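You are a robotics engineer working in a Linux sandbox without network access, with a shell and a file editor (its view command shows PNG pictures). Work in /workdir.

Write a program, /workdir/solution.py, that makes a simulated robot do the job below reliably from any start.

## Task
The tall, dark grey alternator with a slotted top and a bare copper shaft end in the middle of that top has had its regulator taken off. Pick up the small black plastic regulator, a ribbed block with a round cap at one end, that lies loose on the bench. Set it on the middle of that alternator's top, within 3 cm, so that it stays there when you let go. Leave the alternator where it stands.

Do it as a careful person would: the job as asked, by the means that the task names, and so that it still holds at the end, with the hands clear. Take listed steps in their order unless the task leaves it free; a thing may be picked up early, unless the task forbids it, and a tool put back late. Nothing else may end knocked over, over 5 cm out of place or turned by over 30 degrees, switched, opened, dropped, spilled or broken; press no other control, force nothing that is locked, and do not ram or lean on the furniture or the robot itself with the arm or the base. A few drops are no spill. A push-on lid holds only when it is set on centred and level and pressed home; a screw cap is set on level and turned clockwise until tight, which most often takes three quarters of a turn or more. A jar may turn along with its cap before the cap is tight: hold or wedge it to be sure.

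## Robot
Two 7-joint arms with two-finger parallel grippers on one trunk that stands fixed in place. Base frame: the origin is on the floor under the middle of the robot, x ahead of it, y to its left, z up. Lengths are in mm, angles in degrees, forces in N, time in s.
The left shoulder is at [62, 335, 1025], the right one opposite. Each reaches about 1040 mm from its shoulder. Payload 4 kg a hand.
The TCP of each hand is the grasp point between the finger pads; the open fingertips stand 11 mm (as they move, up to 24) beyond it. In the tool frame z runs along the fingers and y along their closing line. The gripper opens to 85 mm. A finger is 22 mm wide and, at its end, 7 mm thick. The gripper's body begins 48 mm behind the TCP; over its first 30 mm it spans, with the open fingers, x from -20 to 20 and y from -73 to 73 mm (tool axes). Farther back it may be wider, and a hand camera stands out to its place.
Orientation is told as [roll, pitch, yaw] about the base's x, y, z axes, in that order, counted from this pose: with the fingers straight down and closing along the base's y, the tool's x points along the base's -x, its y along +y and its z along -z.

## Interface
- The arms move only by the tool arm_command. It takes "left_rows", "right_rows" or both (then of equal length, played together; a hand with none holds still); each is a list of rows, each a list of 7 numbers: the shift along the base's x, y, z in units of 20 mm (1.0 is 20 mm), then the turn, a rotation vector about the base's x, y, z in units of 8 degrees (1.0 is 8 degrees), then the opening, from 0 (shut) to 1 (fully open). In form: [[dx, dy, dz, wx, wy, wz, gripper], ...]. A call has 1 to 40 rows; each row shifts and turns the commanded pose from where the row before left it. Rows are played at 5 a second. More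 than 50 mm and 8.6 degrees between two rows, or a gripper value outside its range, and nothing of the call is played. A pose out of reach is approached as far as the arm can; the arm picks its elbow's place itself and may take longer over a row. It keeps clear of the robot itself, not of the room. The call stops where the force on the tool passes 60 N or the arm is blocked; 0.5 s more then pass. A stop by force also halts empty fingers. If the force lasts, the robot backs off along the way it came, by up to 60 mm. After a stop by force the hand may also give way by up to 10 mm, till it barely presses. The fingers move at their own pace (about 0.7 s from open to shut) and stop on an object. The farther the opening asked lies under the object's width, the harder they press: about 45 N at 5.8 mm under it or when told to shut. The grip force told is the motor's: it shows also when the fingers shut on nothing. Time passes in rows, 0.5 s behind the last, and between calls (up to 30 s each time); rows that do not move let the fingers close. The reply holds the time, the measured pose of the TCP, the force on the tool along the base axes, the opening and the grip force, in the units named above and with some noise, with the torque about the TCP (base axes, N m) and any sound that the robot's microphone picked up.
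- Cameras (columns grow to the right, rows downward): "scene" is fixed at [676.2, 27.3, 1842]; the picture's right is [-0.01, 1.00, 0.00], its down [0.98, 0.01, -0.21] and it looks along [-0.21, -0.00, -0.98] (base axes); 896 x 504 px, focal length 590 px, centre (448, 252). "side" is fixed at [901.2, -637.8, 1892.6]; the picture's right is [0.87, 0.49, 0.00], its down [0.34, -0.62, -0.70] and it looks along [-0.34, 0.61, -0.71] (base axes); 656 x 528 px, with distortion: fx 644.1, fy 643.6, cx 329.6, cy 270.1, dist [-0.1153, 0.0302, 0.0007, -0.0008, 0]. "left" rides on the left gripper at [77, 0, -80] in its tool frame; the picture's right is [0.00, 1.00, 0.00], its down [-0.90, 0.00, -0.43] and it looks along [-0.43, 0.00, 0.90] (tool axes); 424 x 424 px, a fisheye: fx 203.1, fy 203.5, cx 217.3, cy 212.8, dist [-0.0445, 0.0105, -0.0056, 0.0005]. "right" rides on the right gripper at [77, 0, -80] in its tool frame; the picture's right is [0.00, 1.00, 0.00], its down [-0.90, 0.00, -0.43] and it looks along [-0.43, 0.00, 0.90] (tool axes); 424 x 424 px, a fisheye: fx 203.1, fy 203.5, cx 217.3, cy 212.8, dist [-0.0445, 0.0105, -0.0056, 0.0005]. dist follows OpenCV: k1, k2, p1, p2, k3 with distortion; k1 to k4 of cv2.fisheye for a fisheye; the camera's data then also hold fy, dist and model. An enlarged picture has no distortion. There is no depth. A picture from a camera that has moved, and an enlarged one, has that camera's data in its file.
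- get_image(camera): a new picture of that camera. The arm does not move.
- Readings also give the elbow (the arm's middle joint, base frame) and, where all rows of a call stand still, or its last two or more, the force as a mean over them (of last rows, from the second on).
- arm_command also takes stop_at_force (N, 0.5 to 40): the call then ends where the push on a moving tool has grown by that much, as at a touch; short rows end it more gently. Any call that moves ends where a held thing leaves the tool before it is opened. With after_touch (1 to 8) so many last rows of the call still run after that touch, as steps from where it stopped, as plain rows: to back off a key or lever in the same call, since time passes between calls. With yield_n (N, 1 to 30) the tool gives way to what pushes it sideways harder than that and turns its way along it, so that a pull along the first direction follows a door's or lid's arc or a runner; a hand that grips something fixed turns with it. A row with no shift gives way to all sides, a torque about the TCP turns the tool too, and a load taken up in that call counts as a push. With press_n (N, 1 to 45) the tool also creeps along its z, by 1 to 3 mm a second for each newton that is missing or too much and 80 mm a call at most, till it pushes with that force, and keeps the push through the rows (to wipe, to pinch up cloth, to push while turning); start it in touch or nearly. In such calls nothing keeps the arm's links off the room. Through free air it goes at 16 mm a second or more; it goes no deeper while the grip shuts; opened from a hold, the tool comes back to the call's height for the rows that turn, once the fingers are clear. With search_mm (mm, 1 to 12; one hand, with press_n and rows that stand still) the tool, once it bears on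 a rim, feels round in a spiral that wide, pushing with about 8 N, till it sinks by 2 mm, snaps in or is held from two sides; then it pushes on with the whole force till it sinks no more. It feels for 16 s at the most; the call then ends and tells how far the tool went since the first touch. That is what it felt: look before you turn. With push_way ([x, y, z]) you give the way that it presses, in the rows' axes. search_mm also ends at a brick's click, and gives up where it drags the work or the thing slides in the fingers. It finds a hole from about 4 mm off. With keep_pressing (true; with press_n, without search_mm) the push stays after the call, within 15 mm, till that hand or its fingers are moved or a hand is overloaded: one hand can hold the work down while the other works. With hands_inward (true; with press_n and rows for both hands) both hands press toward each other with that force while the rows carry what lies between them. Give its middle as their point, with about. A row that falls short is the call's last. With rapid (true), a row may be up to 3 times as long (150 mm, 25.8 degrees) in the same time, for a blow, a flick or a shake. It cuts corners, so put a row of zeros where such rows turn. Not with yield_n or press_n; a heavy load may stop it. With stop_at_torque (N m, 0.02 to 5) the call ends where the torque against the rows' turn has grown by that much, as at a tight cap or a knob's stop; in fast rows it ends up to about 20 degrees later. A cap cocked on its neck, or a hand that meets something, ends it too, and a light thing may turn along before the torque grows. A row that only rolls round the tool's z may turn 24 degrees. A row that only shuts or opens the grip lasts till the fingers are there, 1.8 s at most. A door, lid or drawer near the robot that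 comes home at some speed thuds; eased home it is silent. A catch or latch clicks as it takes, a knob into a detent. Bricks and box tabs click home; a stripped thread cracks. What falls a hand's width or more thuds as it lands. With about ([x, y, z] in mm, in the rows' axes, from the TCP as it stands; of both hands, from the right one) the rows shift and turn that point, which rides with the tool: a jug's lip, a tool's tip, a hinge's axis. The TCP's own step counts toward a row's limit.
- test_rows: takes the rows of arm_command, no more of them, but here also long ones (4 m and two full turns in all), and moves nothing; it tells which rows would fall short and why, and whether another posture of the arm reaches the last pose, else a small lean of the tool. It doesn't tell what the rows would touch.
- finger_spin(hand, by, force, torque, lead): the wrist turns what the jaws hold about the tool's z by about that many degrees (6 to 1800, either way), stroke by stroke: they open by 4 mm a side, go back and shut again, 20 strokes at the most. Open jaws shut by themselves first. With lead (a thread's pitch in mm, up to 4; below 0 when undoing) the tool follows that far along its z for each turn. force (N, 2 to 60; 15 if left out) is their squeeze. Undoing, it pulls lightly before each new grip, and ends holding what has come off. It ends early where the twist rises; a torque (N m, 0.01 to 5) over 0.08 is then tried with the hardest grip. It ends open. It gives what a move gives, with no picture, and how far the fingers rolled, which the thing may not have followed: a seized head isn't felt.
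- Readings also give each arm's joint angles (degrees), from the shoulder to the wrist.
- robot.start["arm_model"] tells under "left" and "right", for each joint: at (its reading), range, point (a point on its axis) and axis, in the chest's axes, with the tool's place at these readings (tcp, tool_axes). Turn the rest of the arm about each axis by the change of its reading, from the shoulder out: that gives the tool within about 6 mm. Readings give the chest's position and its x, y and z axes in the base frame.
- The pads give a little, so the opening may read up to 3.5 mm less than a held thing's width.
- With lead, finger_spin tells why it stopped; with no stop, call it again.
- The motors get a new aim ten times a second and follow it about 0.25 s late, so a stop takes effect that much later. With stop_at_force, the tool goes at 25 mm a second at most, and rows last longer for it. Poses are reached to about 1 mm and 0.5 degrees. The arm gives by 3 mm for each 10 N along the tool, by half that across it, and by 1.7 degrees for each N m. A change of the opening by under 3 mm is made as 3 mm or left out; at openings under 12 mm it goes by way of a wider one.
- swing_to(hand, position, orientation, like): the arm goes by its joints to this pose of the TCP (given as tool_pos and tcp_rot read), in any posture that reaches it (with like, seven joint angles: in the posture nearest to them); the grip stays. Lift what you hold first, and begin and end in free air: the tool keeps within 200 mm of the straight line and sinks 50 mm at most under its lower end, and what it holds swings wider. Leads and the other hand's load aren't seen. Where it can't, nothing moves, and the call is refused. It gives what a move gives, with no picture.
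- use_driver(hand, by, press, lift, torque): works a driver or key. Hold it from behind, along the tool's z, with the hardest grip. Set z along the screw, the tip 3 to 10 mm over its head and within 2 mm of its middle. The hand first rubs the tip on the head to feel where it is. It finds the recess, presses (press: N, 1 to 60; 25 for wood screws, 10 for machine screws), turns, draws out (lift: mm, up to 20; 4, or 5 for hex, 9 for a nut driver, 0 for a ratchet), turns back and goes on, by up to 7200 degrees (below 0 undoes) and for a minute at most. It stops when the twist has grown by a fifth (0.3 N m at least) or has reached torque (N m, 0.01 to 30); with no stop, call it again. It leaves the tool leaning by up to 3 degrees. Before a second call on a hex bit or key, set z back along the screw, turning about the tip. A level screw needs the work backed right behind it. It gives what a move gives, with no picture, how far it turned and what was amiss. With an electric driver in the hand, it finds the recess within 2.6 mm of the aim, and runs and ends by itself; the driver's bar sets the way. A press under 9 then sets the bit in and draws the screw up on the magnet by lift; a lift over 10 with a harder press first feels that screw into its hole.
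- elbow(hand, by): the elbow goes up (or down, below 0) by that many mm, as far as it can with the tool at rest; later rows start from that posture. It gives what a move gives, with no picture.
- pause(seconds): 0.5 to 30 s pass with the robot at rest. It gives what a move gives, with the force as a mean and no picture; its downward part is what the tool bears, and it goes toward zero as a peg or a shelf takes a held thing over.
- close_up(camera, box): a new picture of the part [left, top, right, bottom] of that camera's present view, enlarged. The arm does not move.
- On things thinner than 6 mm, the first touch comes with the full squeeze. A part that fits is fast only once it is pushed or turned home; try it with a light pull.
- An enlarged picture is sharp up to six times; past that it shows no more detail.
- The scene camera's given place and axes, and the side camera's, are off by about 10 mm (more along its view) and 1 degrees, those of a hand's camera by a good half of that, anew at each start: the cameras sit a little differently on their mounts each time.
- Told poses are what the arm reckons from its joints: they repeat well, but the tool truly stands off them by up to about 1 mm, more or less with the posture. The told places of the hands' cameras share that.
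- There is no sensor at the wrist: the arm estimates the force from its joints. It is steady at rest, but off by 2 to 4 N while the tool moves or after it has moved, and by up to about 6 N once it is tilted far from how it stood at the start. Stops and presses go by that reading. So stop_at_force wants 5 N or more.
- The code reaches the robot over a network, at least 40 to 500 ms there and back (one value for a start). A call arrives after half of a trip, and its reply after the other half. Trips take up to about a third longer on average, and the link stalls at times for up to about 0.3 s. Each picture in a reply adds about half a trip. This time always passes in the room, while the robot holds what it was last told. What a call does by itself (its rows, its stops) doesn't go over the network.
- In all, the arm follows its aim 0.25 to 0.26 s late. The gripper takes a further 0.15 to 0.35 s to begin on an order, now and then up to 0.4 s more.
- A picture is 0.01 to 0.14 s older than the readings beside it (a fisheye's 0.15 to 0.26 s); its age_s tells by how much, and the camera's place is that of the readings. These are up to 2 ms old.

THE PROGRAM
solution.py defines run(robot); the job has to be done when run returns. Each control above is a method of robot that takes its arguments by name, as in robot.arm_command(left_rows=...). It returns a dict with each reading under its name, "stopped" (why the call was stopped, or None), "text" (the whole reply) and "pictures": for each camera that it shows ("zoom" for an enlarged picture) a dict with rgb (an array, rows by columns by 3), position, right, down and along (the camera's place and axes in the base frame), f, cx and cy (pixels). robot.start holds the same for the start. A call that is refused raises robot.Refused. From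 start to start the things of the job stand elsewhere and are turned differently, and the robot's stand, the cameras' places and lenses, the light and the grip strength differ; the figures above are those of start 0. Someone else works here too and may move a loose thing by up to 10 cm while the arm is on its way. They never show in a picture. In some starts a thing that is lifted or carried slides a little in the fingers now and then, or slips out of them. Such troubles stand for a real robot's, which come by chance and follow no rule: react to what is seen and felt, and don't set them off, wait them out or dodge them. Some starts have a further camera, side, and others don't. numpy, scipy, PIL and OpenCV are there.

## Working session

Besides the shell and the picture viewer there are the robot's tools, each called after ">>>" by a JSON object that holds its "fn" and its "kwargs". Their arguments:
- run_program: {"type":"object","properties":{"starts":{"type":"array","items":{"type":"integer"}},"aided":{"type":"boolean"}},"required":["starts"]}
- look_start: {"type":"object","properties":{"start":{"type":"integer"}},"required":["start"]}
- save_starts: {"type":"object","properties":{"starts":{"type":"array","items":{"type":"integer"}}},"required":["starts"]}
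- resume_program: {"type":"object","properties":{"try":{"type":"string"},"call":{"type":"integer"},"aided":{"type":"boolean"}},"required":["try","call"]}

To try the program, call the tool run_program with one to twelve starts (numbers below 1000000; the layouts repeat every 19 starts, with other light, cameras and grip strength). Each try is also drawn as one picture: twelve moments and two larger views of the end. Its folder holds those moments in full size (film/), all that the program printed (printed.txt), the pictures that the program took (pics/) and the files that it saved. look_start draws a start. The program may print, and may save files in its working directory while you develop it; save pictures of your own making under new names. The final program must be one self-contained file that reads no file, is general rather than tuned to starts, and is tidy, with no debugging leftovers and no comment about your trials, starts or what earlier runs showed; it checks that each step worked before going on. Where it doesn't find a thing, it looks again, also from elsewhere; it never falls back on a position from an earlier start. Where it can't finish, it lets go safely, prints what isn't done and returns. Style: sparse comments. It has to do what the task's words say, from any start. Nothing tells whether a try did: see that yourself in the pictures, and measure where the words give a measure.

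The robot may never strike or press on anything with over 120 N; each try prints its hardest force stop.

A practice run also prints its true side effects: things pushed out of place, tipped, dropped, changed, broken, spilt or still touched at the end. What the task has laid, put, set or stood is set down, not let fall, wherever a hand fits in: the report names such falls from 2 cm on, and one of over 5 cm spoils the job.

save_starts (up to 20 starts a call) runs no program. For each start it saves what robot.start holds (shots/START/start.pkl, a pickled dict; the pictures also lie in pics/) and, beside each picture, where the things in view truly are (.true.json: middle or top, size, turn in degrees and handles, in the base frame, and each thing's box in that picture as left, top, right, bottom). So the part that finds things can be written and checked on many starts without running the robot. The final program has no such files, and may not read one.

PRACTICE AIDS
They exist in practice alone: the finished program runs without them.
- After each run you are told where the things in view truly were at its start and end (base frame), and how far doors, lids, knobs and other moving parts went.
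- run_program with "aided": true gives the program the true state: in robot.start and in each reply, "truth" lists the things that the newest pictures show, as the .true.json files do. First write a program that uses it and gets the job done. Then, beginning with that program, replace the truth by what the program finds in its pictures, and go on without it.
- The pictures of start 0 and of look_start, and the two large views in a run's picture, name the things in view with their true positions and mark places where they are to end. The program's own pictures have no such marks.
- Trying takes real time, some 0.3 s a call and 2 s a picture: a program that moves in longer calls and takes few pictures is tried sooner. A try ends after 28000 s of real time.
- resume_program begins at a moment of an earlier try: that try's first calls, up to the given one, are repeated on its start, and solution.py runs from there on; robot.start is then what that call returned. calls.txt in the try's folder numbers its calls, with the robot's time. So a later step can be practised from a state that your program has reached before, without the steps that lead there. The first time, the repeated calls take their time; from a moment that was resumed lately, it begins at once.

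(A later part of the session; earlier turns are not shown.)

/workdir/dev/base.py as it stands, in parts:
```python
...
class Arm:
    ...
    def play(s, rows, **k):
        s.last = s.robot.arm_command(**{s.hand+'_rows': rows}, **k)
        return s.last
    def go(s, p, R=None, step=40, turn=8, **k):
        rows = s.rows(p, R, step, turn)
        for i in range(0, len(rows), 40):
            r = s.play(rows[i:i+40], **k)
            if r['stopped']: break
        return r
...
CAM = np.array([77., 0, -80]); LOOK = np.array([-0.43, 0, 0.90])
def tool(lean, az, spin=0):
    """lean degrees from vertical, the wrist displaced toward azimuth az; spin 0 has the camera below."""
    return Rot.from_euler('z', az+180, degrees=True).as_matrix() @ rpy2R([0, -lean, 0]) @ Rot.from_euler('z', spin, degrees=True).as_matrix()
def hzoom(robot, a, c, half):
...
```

View /workdir/pics/a.png

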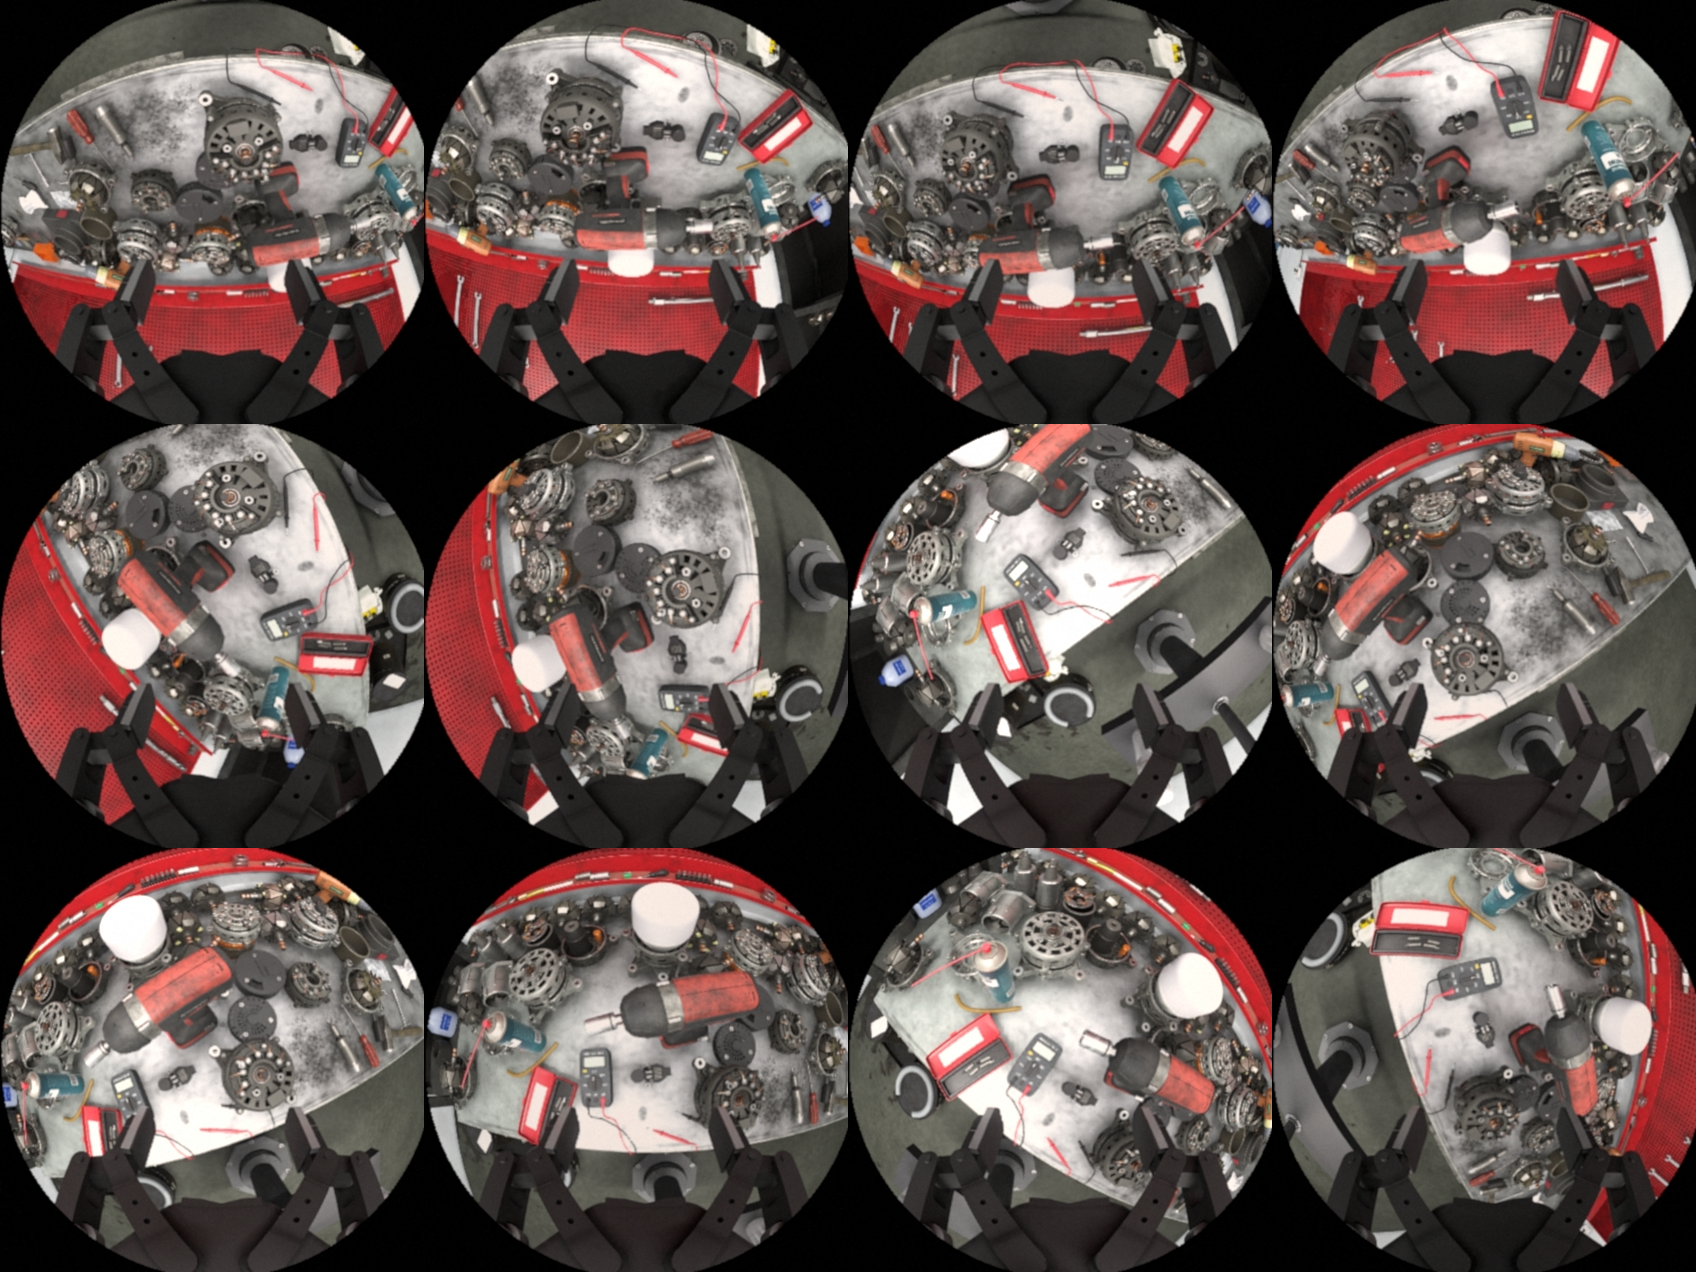

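View /workdir/pics/b.png

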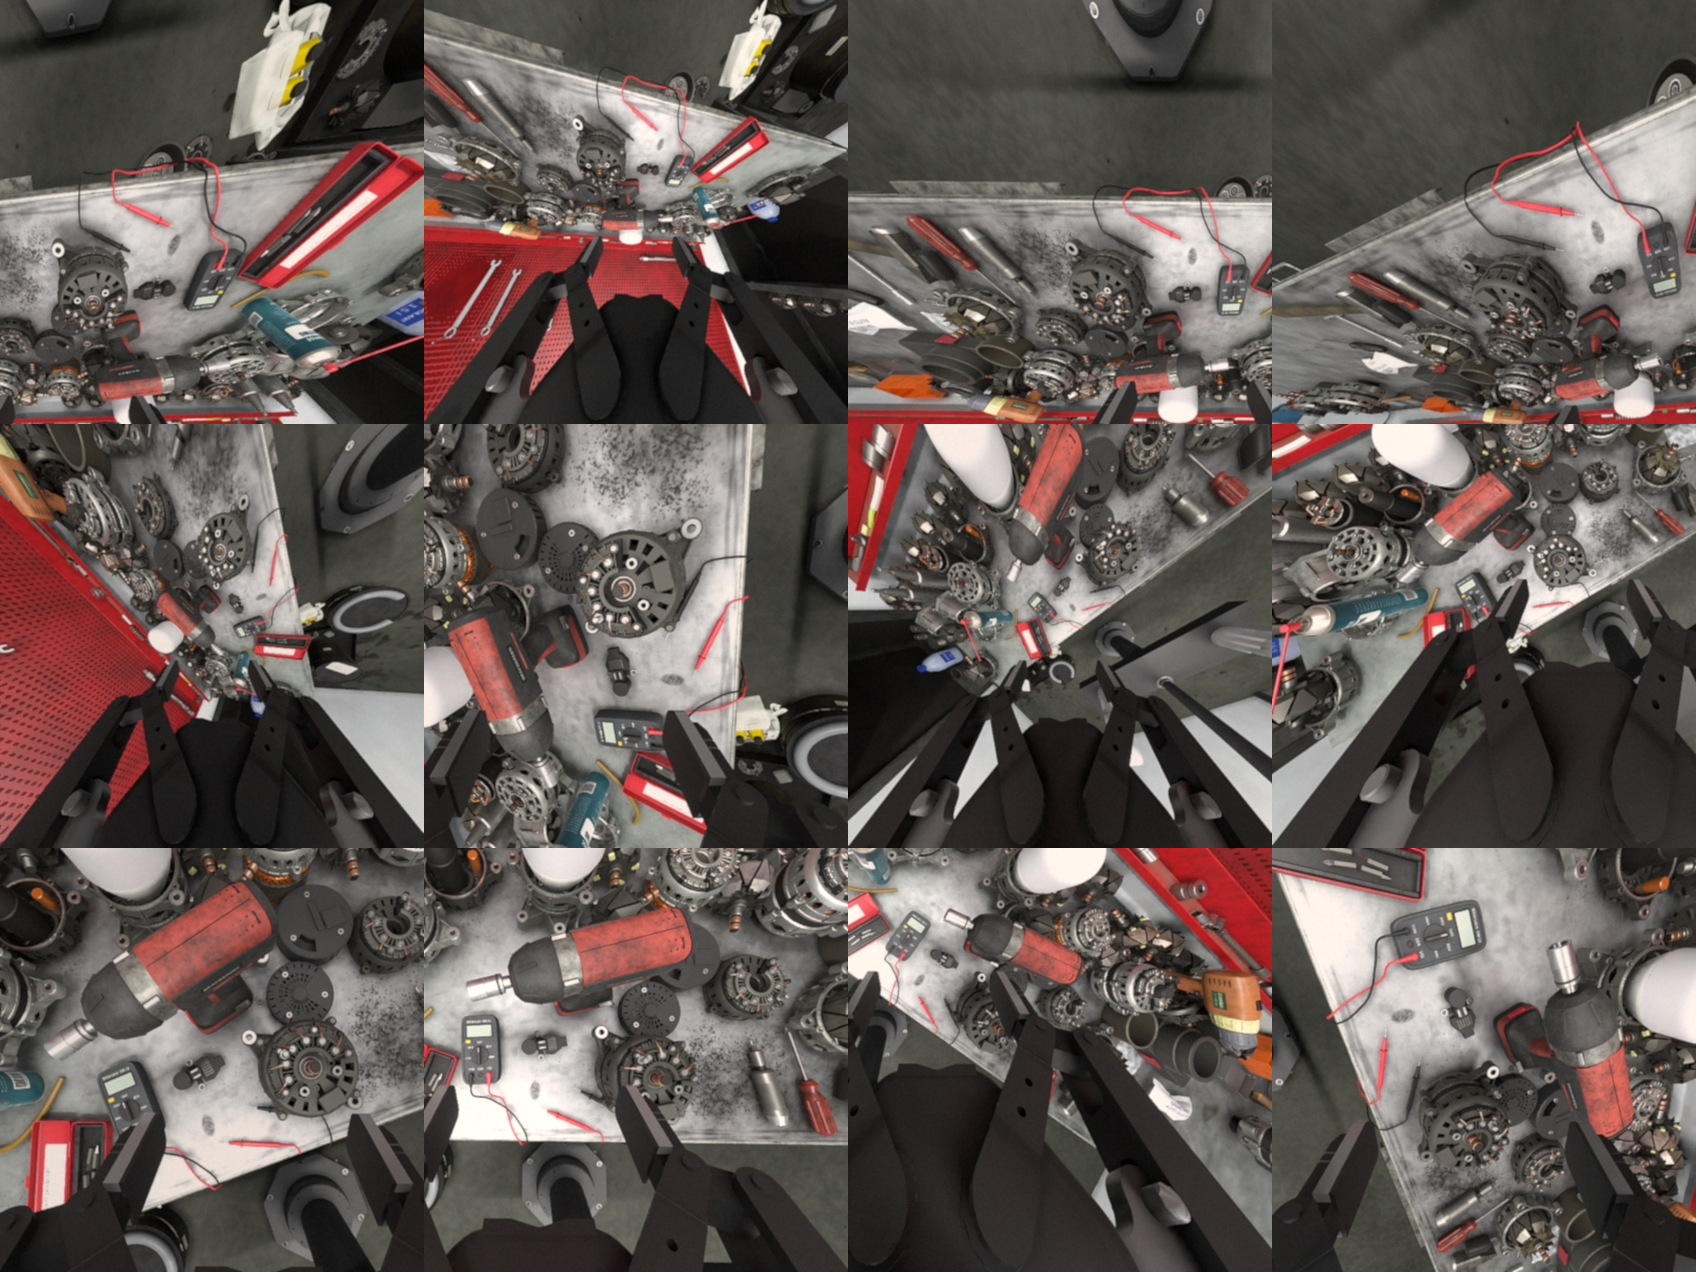

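```bash
cd /workdir; python3 -c "
import pickle,cv2,numpy as np
rows=[]
for s in (20,26,28,54):
    o=pickle.load(open(f'runs/009_start{s}/pics.pkl','rb'))
    d={v['tag']:v for v in o}
    rows.append(np.hstack([(255*(cv2.resize(d[t]['zoom']['rgb'][...,::-1],(424,424))/255)**0.7).astype('u1') for t in ('pre','lift','over','end')]))
cv2.imwrite('pics/a.png',np.vstack(rows))
"; grep -h RESULT runs/009_*/log.txt
```

```text
RESULT hex -180 set [4.0, 6.0, 1045.0] -105.0 2 end [-21.0, 15.0, 1030.0] -116.0 33
RESULT hex 0 set [4.0, 2.0, 1037.0] 75.0 0 end [4.0, 2.0, 1037.0] 75.0 0
RESULT hex -180 set [-4.0, -2.0, 1066.0] -106.0 1 end [-27.0, 8.0, 1026.0] -108.0 11
RESULT hex 0 set [-1.0, 4.0, 1037.0] -106.0 0 end [-1.0, 4.0, 1037.0] -106.0 0
RESULT cap -180 set [-3.0, -7.0, 1037.0] -104.0 0 end [-17.0, -18.0, 1030.0] -99.0 25
RESULT hex 0 set [0.0, -7.0, 1037.0] -105.0 0 end [-1.0, -11.0, 1036.0] -105.0 14
RESULT cap 0 set [1.0, -9.0, 1037.0] -104.0 0 end [1.0, -13.0, 1036.0] -103.0 14
RESULT hex 0 set [1.0, -5.0, 1037.0] 76.0 0 end [1.0, -5.0, 1037.0] 76.0 0
RESULT cap -180 set [-1.0, -5.0, 1037.0] -106.0 0 end [-1.0, -5.0, 1037.0] -106.0 0
RESULT cap 0 set [-5.0, 0.0, 1037.0] -106.0 0 end [-33.0, -7.0, 1025.0] -119.0 7
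RESULT cap 0 set [-6.0, -1.0, 1037.0] -107.0 5 end [-18.0, -14.0, 1031.0] -103.0 25
RESULT cap 0 set [9.0, 0.0, 1045.0] -110.0 2 end [17.0, -6.0, 1035.0] -103.0 10
```

View /workdir/pics/a.png

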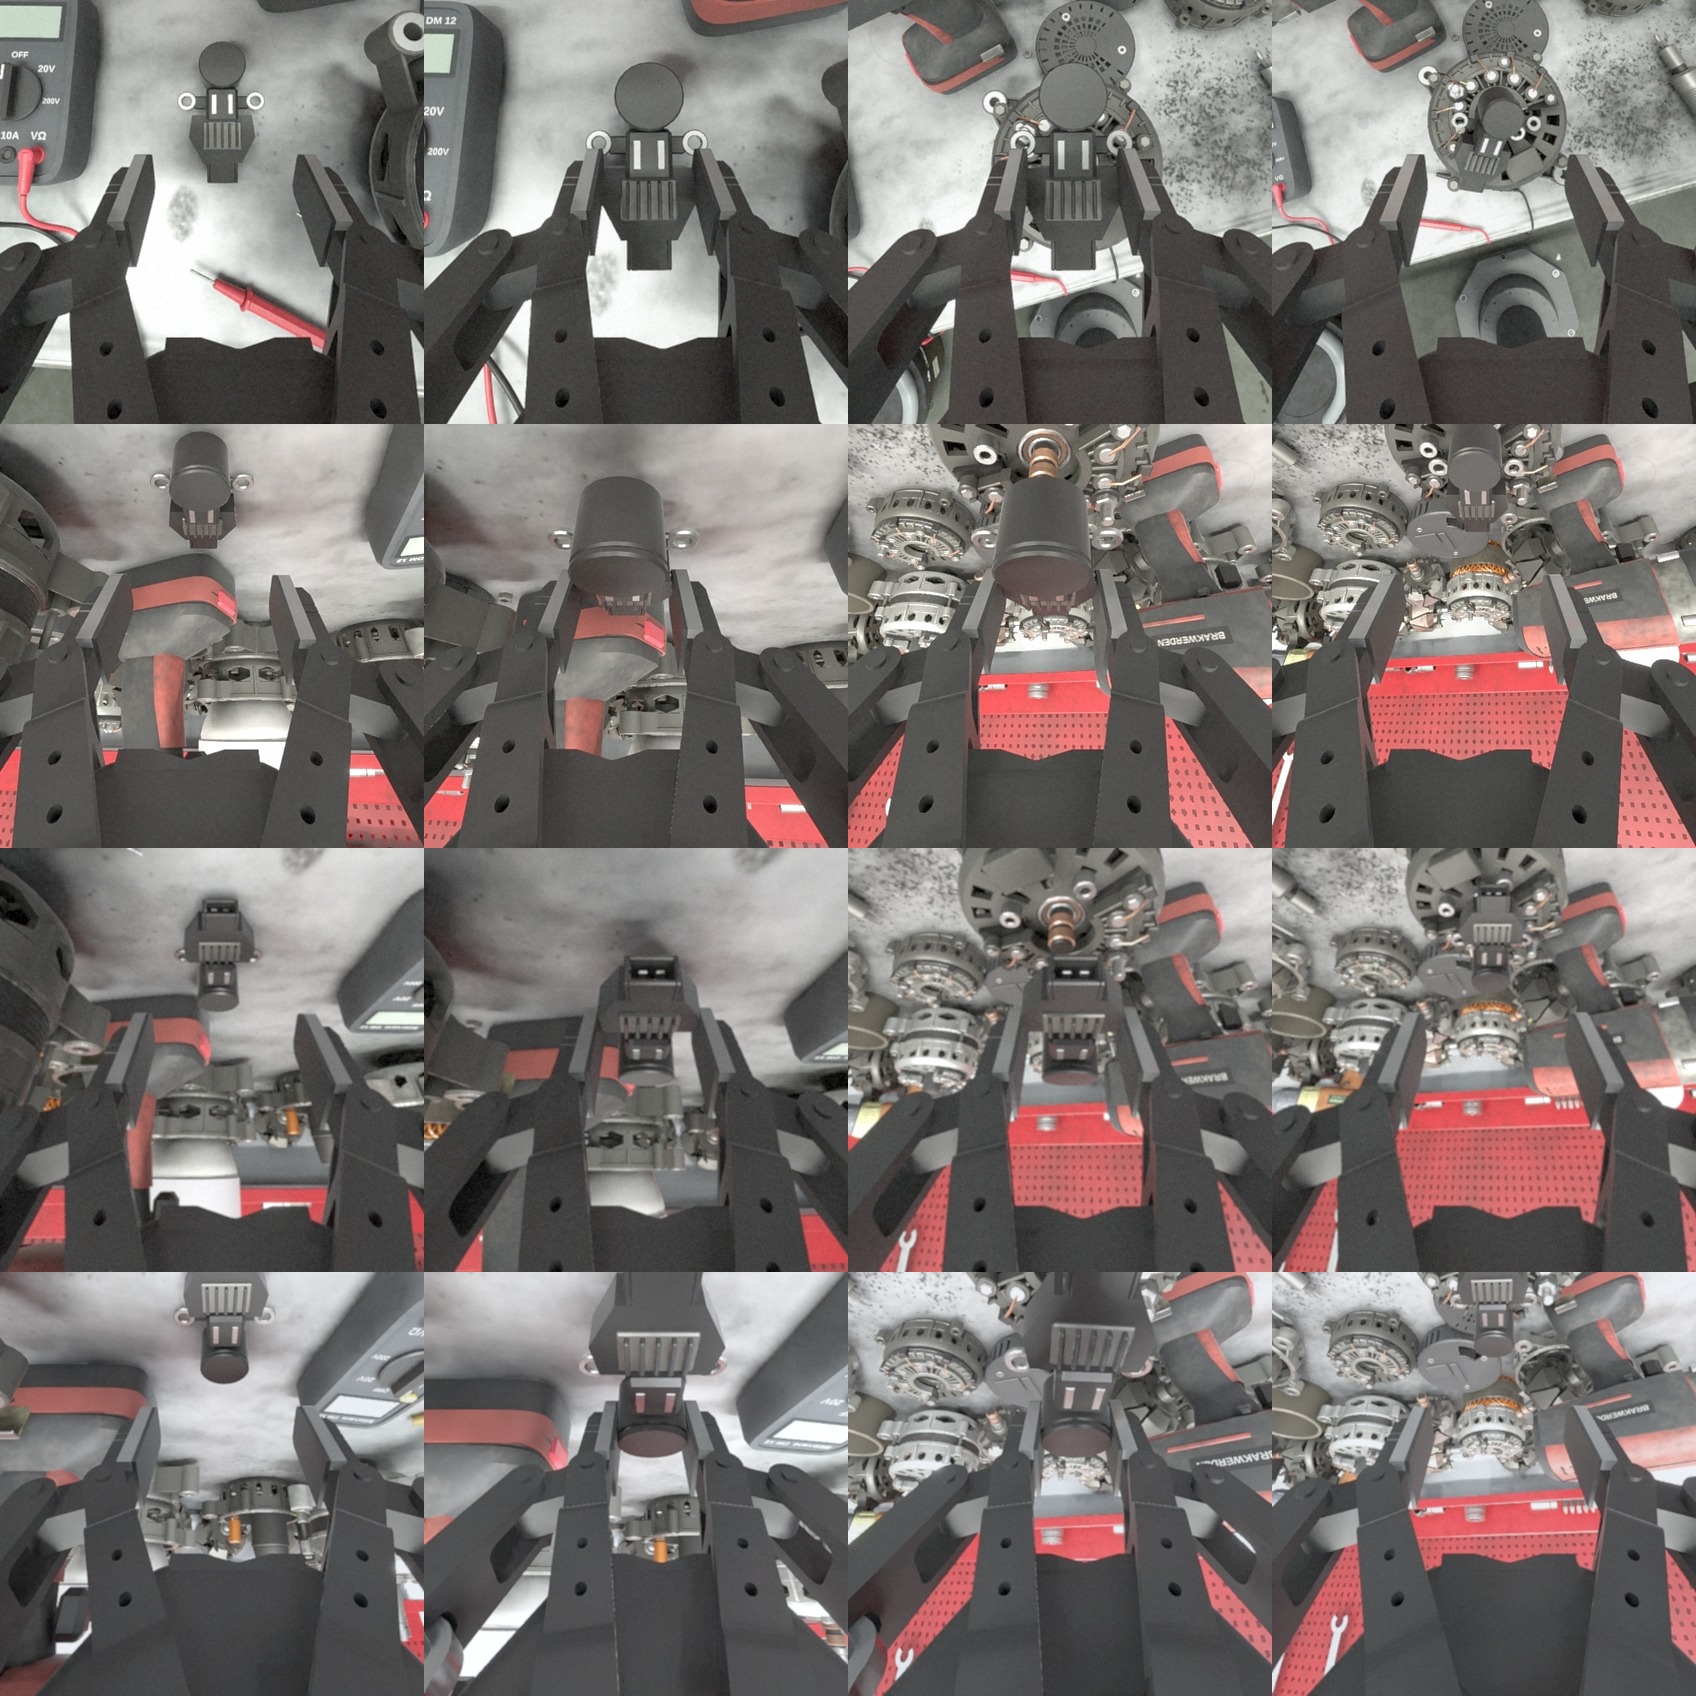

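```bash
cd /workdir; python3 -c "
import pickle,cv2,numpy as np
o=pickle.load(open('runs/006_start0/views.pkl','rb'))
print(type(o), len(o), o[0].keys() if isinstance(o,list) else o.keys())
"; ls runs/006_start0/pics; cat runs/006_start0/solution.py | tail -28; python3 -c "
import json
t=json.load(open('/workdir/shots/0/pics/000_scene.true.json')) if False else None
import glob
f=sorted(glob.glob('/workdir/shots/0/**/*.true.json',recursive=True)); print(f)
for x in json.load(open(f[0])) if isinstance(json.load(open(f[0])),list) else json.load(open(f[0]))['things']:
    if x['name'] in('spare regulator','dirty alternator'): print(x)
"
```

```text
<class 'list'> 8 dict_keys(['position', 'right', 'down', 'along', 'f', 'cx', 'cy', 'fy', 'dist', 'model', 'age_s', 'rgb'])
000_left.json
000_left.png
000_right.json
000_right.png
000_scene.json
000_scene.png
000_side.json
000_side.png
003_left.json
003_left.png
004_zoom.json
004_zoom.png
007_left.json
007_left.png
008_zoom.json
008_zoom.png
011_left.json
011_left.png
012_zoom.json
012_zoom.png
014_left.json
014_left.png
016_zoom.json
016_zoom.png
    h = half*p['f']/z
    return robot.close_up(camera=cam, box=[int(u-h), int(v-h), int(u+h), int(v+h)])
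CAM = np.array([77., 0, -80]); LOOK = np.array([-0.43, 0, 0.90])
def tool(lean, az, spin=0):
    """lean degrees from vertical, the wrist displaced toward azimuth az; spin 0 has the camera below."""
    return Rot.from_euler('z', az+180, degrees=True).as_matrix() @ rpy2R([0, -lean, 0]) @ Rot.from_euler('z', spin, degrees=True).as_matrix()
def hzoom(robot, a, c, half):
    import cv2
    R = a.R; pos = a.p+R@CAM
    d = np.array(c)-pos
    v = np.array([d@R[:,1], d@(R@[-0.9,0,-0.43]), d@(R@LOOK)])
    th = np.arctan2(np.hypot(*v[:2]), v[2]); uv = np.array([217.3,212.8])+203*th*v[:2]/max(np.hypot(*v[:2]),1e-6)
    h = half*203/np.linalg.norm(v)
    return robot.close_up(camera=a.hand, box=[int(uv[0]-h), int(uv[1]-h), int(uv[0]+h), int(uv[1]+h)])
def run(robot):
    import pickle
    a = Arm(robot, 'left')
    out=[]
    c = np.array([724,144,894.])
    a.go([560,170,1200], tool(20,180))
    for lean, az, back in ((25,180,90),(45,180,90),(0,180,60),(35,130,110)):
        R = tool(lean, az)
        pos = c - (R@LOOK)*(back+110)
        a.go(pos-R@CAM, R); a.show()
        r = robot.get_image(camera='left'); out.append(r['pictures']['left'])
        r = hzoom(robot, a, c, 60); out.append(r['pictures']['zoom']); print(r['text'], {k:v for k,v in out[-1].items() if k!='rgb'})
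    a.go([560,170,1200], tool(20,180))
    pickle.dump(out, open('views.pkl','wb'))
['/workdir/shots/0/pics/000_left.true.json', '/workdir/shots/0/pics/000_right.true.json', '/workdir/shots/0/pics/000_scene.true.json', '/workdir/shots/0/pics/000_side.true.json']
{'name': 'spare regulator', 'centre': [724.0, 144.0, 894.0], 'size': [61.0, 87.0, 28.0], 'yaw': 9.0, 'tilt': 0, 'foot_top_z': [880.0, 908.0], 'box': [189, 283, 216, 297]}
{'name': 'dirty alternator', 'centre': [675.0, -8.0, 956.0], 'size': [137.0, 183.0, 152.0], 'yaw': -78.0, 'tilt': 0, 'foot_top_z': [880.0, 1032.0], 'box': [123, 262, 179, 322]}
```

```bash
cd /workdir; cat dev/base.py > solution.py; cat >> solution.py <<'EOF'
SURVEY = [((520,-20,1260),28,170,0),((500,60,1240),33,185,0),((520,160,1270),20,180,0),((530,260,1240),33,172,0),((600,60,1290),25,180,-60),((600,-30,1290),25,160,-100),((620,160,1320),12,180,-140),((650,-40,1320),32,150,-180),((690,60,1320),30,160,-180),((710,160,1320),30,180,-180),((710,260,1320),28,200,-200),((610,260,1300),20,180,-260)]
def run(robot):
    import pickle
    b = Arm(robot,'right'); b.go([330,-330,1200])
    a = Arm(robot, 'left'); out=dict(survey=[], reg=[], alt=[], start=robot.start)
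    def settle(): a.play([[0,0,0,0,0,0,a.grip]]*2)
    for pos, lean, az, spin in SURVEY:
        R = tool(lean, az, spin)
        r = a.go(np.array(pos)-R@CAM, R)
        if 'reach' in r['text']: print('reach', pos)
        settle(); r = robot.get_image(camera='left')
        out['survey'].append(dict(pic=r['pictures']['left'], truth=r['truth'], p=a.p, R=a.R, q=a.last['left_joint angles']))
    tr = {t['name']:t for v in out['survey'] for t in v['truth']}
    alt = np.array(tr['dirty alternator']['centre']); alt[2]=1015
    reg = np.array(tr['spare regulator']['centre'])
    def look(key, c, half, pos, lean, az, spin):
        R = tool(lean, az, spin)
        r = a.go(np.array(pos)-R@CAM, R)
        if 'reach' in r['text'] or r['stopped']: print('reach', key, pos, r['stopped'])
        settle(); r = hzoom(robot, a, c, half)
        out[key].append(dict(pic=r['pictures']['zoom'], truth=r['truth'], p=a.p, R=a.R))
    look('alt', alt, 75, alt+[-30,70,220], 30, 180, -220)
    look('alt', alt, 75, alt+[0,0,200], 35, 165, -180)
    look('alt', alt, 75, alt+[-40,-50,200], 35, 150, -140)
    look('alt', alt, 75, alt+[-90,0,200], 25, 165, -80)
    look('alt', alt, 75, alt+[-140,0,140], 30, 175, 0)
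    look('reg', reg, 55, reg+[-170,0,180], 30, 180, 0)
    look('reg', reg, 55, reg+[-170,0,100], 35, 180, 0)
    look('reg', reg, 55, reg+[-110,0,200], 15, 180, 0)
    look('reg', reg, 55, reg+[-110,0,330], 25, 180, -90)
    look('reg', reg, 55, reg+[-50,0,300], 35, 180, -180)
    look('reg', reg, 55, reg+[-30,0,190], 35, 180, -180)
    pickle.dump(out, open('data.pkl','wb'))
EOF
python3 - <<'EOF'
import json,glob
for s in range(19):
    t={x['name']:x for f in glob.glob(f'/workdir/shots/{s}/pics/*.true.json') for x in json.load(open(f))}
    a=t['dirty alternator']['centre'];r=t['spare regulator']
    print(s,a[:2],r['centre'][:2],[r['centre'][0]-a[0],r['centre'][1]-a[1]],r['yaw'])
EOF
```

```text
Traceback (most recent call last):
  File "<stdin>", line 3, in <module>
TypeError: string indices must be integers, not 'str'
```

>>> {"fn": "run_program", "kwargs": {"starts": [0,1,7], "aided": true}}

```text
start 0: the program ran to its end; ended at 90 s after 70 calls; force stops 0; side effects: none; picture: runs/010_start0/film.png
truly, at the start (base frame, mm): spare regulator middle [724.0, 144.0, 894.0], turned 9.0 degrees; dirty alternator middle [675.0, -8.0, 956.0], turned -78.0 degrees; black test probe middle [619.0, 39.0, 885.0], turned -26.0 degrees; red test probe middle [584.0, 101.0, 885.0], turned -22.0 degrees; hand impact driver middle [659.0, -264.0, 895.0], turned -75.0 degrees
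truly, at the end (base frame, mm): spare regulator middle [724.0, 144.0, 894.0], turned 9.0 degrees; dirty alternator middle [675.0, -8.0, 956.0], turned -78.0 degrees; multimeter dial middle [703.0, 262.0, 915.0], turned to 0.0 degrees (shut -100.0, open 100.0); red test probe middle [584.0, 101.0, 885.0], turned -22.0 degrees; digital multimeter middle [712.0, 263.0, 901.0], turned -86.0 degrees; black test probe middle [619.0, 39.0, 885.0], turned -26.0 degrees; wrench socket middle [787.0, 213.0, 1070.0], turned to 0.0 degrees (shut 0.0, open 360.0); cordless impact wrench middle [820.0, 93.0, 1013.0], turned 105.0 degrees; wrench battery middle [824.0, 76.0, 901.0], turned 105.0 degrees; red test lead middle [552.0, 135.0, 831.0]; small nut middle [804.0, 10.0, 882.0], turned -90.0 degrees; black test lead middle [552.0, 104.0, 806.0]; flat bit middle [652.0, 346.0, 890.0], turned -114.0 degrees; flat bit middle [651.0, 357.0, 890.0], turned -117.0 degrees; cross bit middle [613.0, 360.0, 890.0], turned -103.0 degrees; red tool tin middle [621.0, 362.0, 892.0], turned -19.0 degrees
truly, parts that move: wrench trigger slides from 0 (shut) to 7 (open) mm: -0 at the start, -0 to -0 on the way, -0 at the end; wrench socket turns from 0 (shut) to 360 (open) degrees: 0 at the start, 0 to 0 on the way, 0 at the end; multimeter dial turns from -100 (shut) to 100 (open) degrees: 0 at the start, 0 to 0 on the way, 0 at the end; red spray button slides from 0 (shut) to 2 (open) mm: -0 at the start, -0 to -0 on the way, -0 at the end; red tin lid turns from 0 (shut) to 180 (open) degrees: 180 at the start, 180 to 180 on the way, 180 at the end; battery release button slides from 0 (shut) to 2 (open) mm: -0 at the start, -0 to -0 on the way, -0 at the end; wrench direction switch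 slides from -3 (shut) to 3 (open) mm: -3 at the start, -3 to -3 on the way, -3 at the end

start 1: the program ran to its end; ended at 75 s after 70 calls; force stops 0; side effects: none; picture: runs/010_start1/film.png
truly, at the start (base frame, mm): spare regulator middle [702.0, 91.0, 894.0], turned -86.0 degrees; dirty alternator middle [675.0, -58.0, 956.0], turned -78.0 degrees; black test probe middle [619.0, -11.0, 885.0], turned -26.0 degrees; red test probe middle [584.0, 51.0, 885.0], turned -22.0 degrees; hand impact driver middle [659.0, -314.0, 895.0], turned -75.0 degrees
truly, at the end (base frame, mm): spare regulator middle [702.0, 91.0, 894.0], turned -86.0 degrees; dirty alternator middle [675.0, -58.0, 956.0], turned -78.0 degrees; red test probe middle [584.0, 51.0, 885.0], turned -22.0 degrees; multimeter dial middle [703.0, 212.0, 915.0], turned to 0.0 degrees (shut -100.0, open 100.0); black test probe middle [619.0, -11.0, 885.0], turned -26.0 degrees; digital multimeter middle [712.0, 213.0, 901.0], turned -86.0 degrees; battery release button middle [811.0, 74.0, 914.0], slid to -0.0 (shut 0.0, open 2.0); yellow hold button middle [728.0, 234.0, 912.0], slid to -0.0 (shut 0.0, open 2.0); red test lead middle [551.0, 85.0, 831.0]; wrench socket middle [787.0, 163.0, 1070.0], turned to 0.0 degrees (shut 0.0, open 360.0); cordless impact wrench middle [819.0, 43.0, 1013.0], turned 105.0 degrees; wrench battery middle [824.0, 26.0, 901.0], turned 105.0 degrees; black test lead middle [551.0, 54.0, 806.0]; flat bit middle [652.0, 296.0, 890.0], turned -114.0 degrees; flat bit middle [651.0, 307.0, 890.0], turned -117.0 degrees; cross bit middle [613.0, 310.0, 890.0], turned -103.0 degrees
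truly, parts that move: wrench trigger slides from 0 (shut) to 7 (open) mm: -0 at the start, -0 to -0 on the way, -0 at the end; wrench socket turns from 0 (shut) to 360 (open) degrees: 0 at the start, 0 to 0 on the way, 0 at the end; battery release button slides from 0 (shut) to 2 (open) mm: -0 at the start, -0 to -0 on the way, -0 at the end; multimeter dial turns from -100 (shut) to 100 (open) degrees: 0 at the start, 0 to 0 on the way, 0 at the end; yellow hold button slides from 0 (shut) to 2 (open) mm: -0 at the start, -0 to -0 on the way, -0 at the end; red spray button slides from 0 (shut) to 2 (open) mm: -0 at the start, -0 to -0 on the way, -0 at the end; red tin lid turns from 0 (shut) to 180 (open) degrees: 180 at the start, 180 to 180 on the way, 180 at the end; wrench direction switch slides from -3 (shut) to 3 (open) mm: -3 at the start, -3 to -3 on the way, -3 at the end

start 7: the program ran to its end; ended at 82 s after 70 calls; force stops 0; side effects: none; picture: runs/010_start7/film.png
truly, at the start (base frame, mm): spare regulator middle [762.0, 128.0, 894.0], turned 79.0 degrees; dirty alternator middle [725.0, -8.0, 956.0], turned -78.0 degrees; red test probe middle [634.0, 101.0, 885.0], turned -22.0 degrees; red test lead middle [602.0, 135.0, 831.0]
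truly, at the end (base frame, mm): spare regulator middle [762.0, 128.0, 894.0], turned 79.0 degrees; dirty alternator middle [725.0, -8.0, 956.0], turned -78.0 degrees; red test probe middle [634.0, 101.0, 885.0], turned -22.0 degrees; black test probe middle [669.0, 39.0, 885.0], turned -26.0 degrees; multimeter dial middle [753.0, 262.0, 915.0], turned to 0.0 degrees (shut -100.0, open 100.0); battery release button middle [861.0, 124.0, 914.0], slid to -0.0 (shut 0.0, open 2.0); digital multimeter middle [762.0, 263.0, 901.0], turned -86.0 degrees; cordless impact wrench middle [870.0, 93.0, 1013.0], turned 105.0 degrees; wrench socket middle [837.0, 213.0, 1070.0], turned to 0.0 degrees (shut 0.0, open 360.0); wrench battery middle [874.0, 76.0, 901.0], turned 105.0 degrees; red test lead middle [602.0, 135.0, 831.0]; small nut middle [854.0, 10.0, 882.0], turned -90.0 degrees; black test lead middle [602.0, 104.0, 806.0]; vented cover middle [839.0, -55.0, 891.0], turned -82.0 degrees; flat bit middle [702.0, 346.0, 890.0], turned -114.0 degrees; flat bit middle [701.0, 357.0, 890.0], turned -117.0 degrees
truly, parts that move: wrench socket turns from 0 (shut) to 360 (open) degrees: 0 at the start, 0 to 0 on the way, 0 at the end; battery release button slides from 0 (shut) to 2 (open) mm: -0 at the start, -0 to -0 on the way, -0 at the end; wrench trigger slides from 0 (shut) to 7 (open) mm: -0 at the start, -0 to -0 on the way, -0 at the end; multimeter dial turns from -100 (shut) to 100 (open) degrees: 0 at the start, 0 to 0 on the way, 0 at the end; red spray button slides from 0 (shut) to 2 (open) mm: -0 at the start, -0 to -0 on the way, -0 at the end; red tin lid turns from 0 (shut) to 180 (open) degrees: 180 at the start, 180 to 180 on the way, 180 at the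 end; wrench direction switch slides from -3 (shut) to 3 (open) mm: -3 at the start, -3 to -3 on the way, -3 at the end
```

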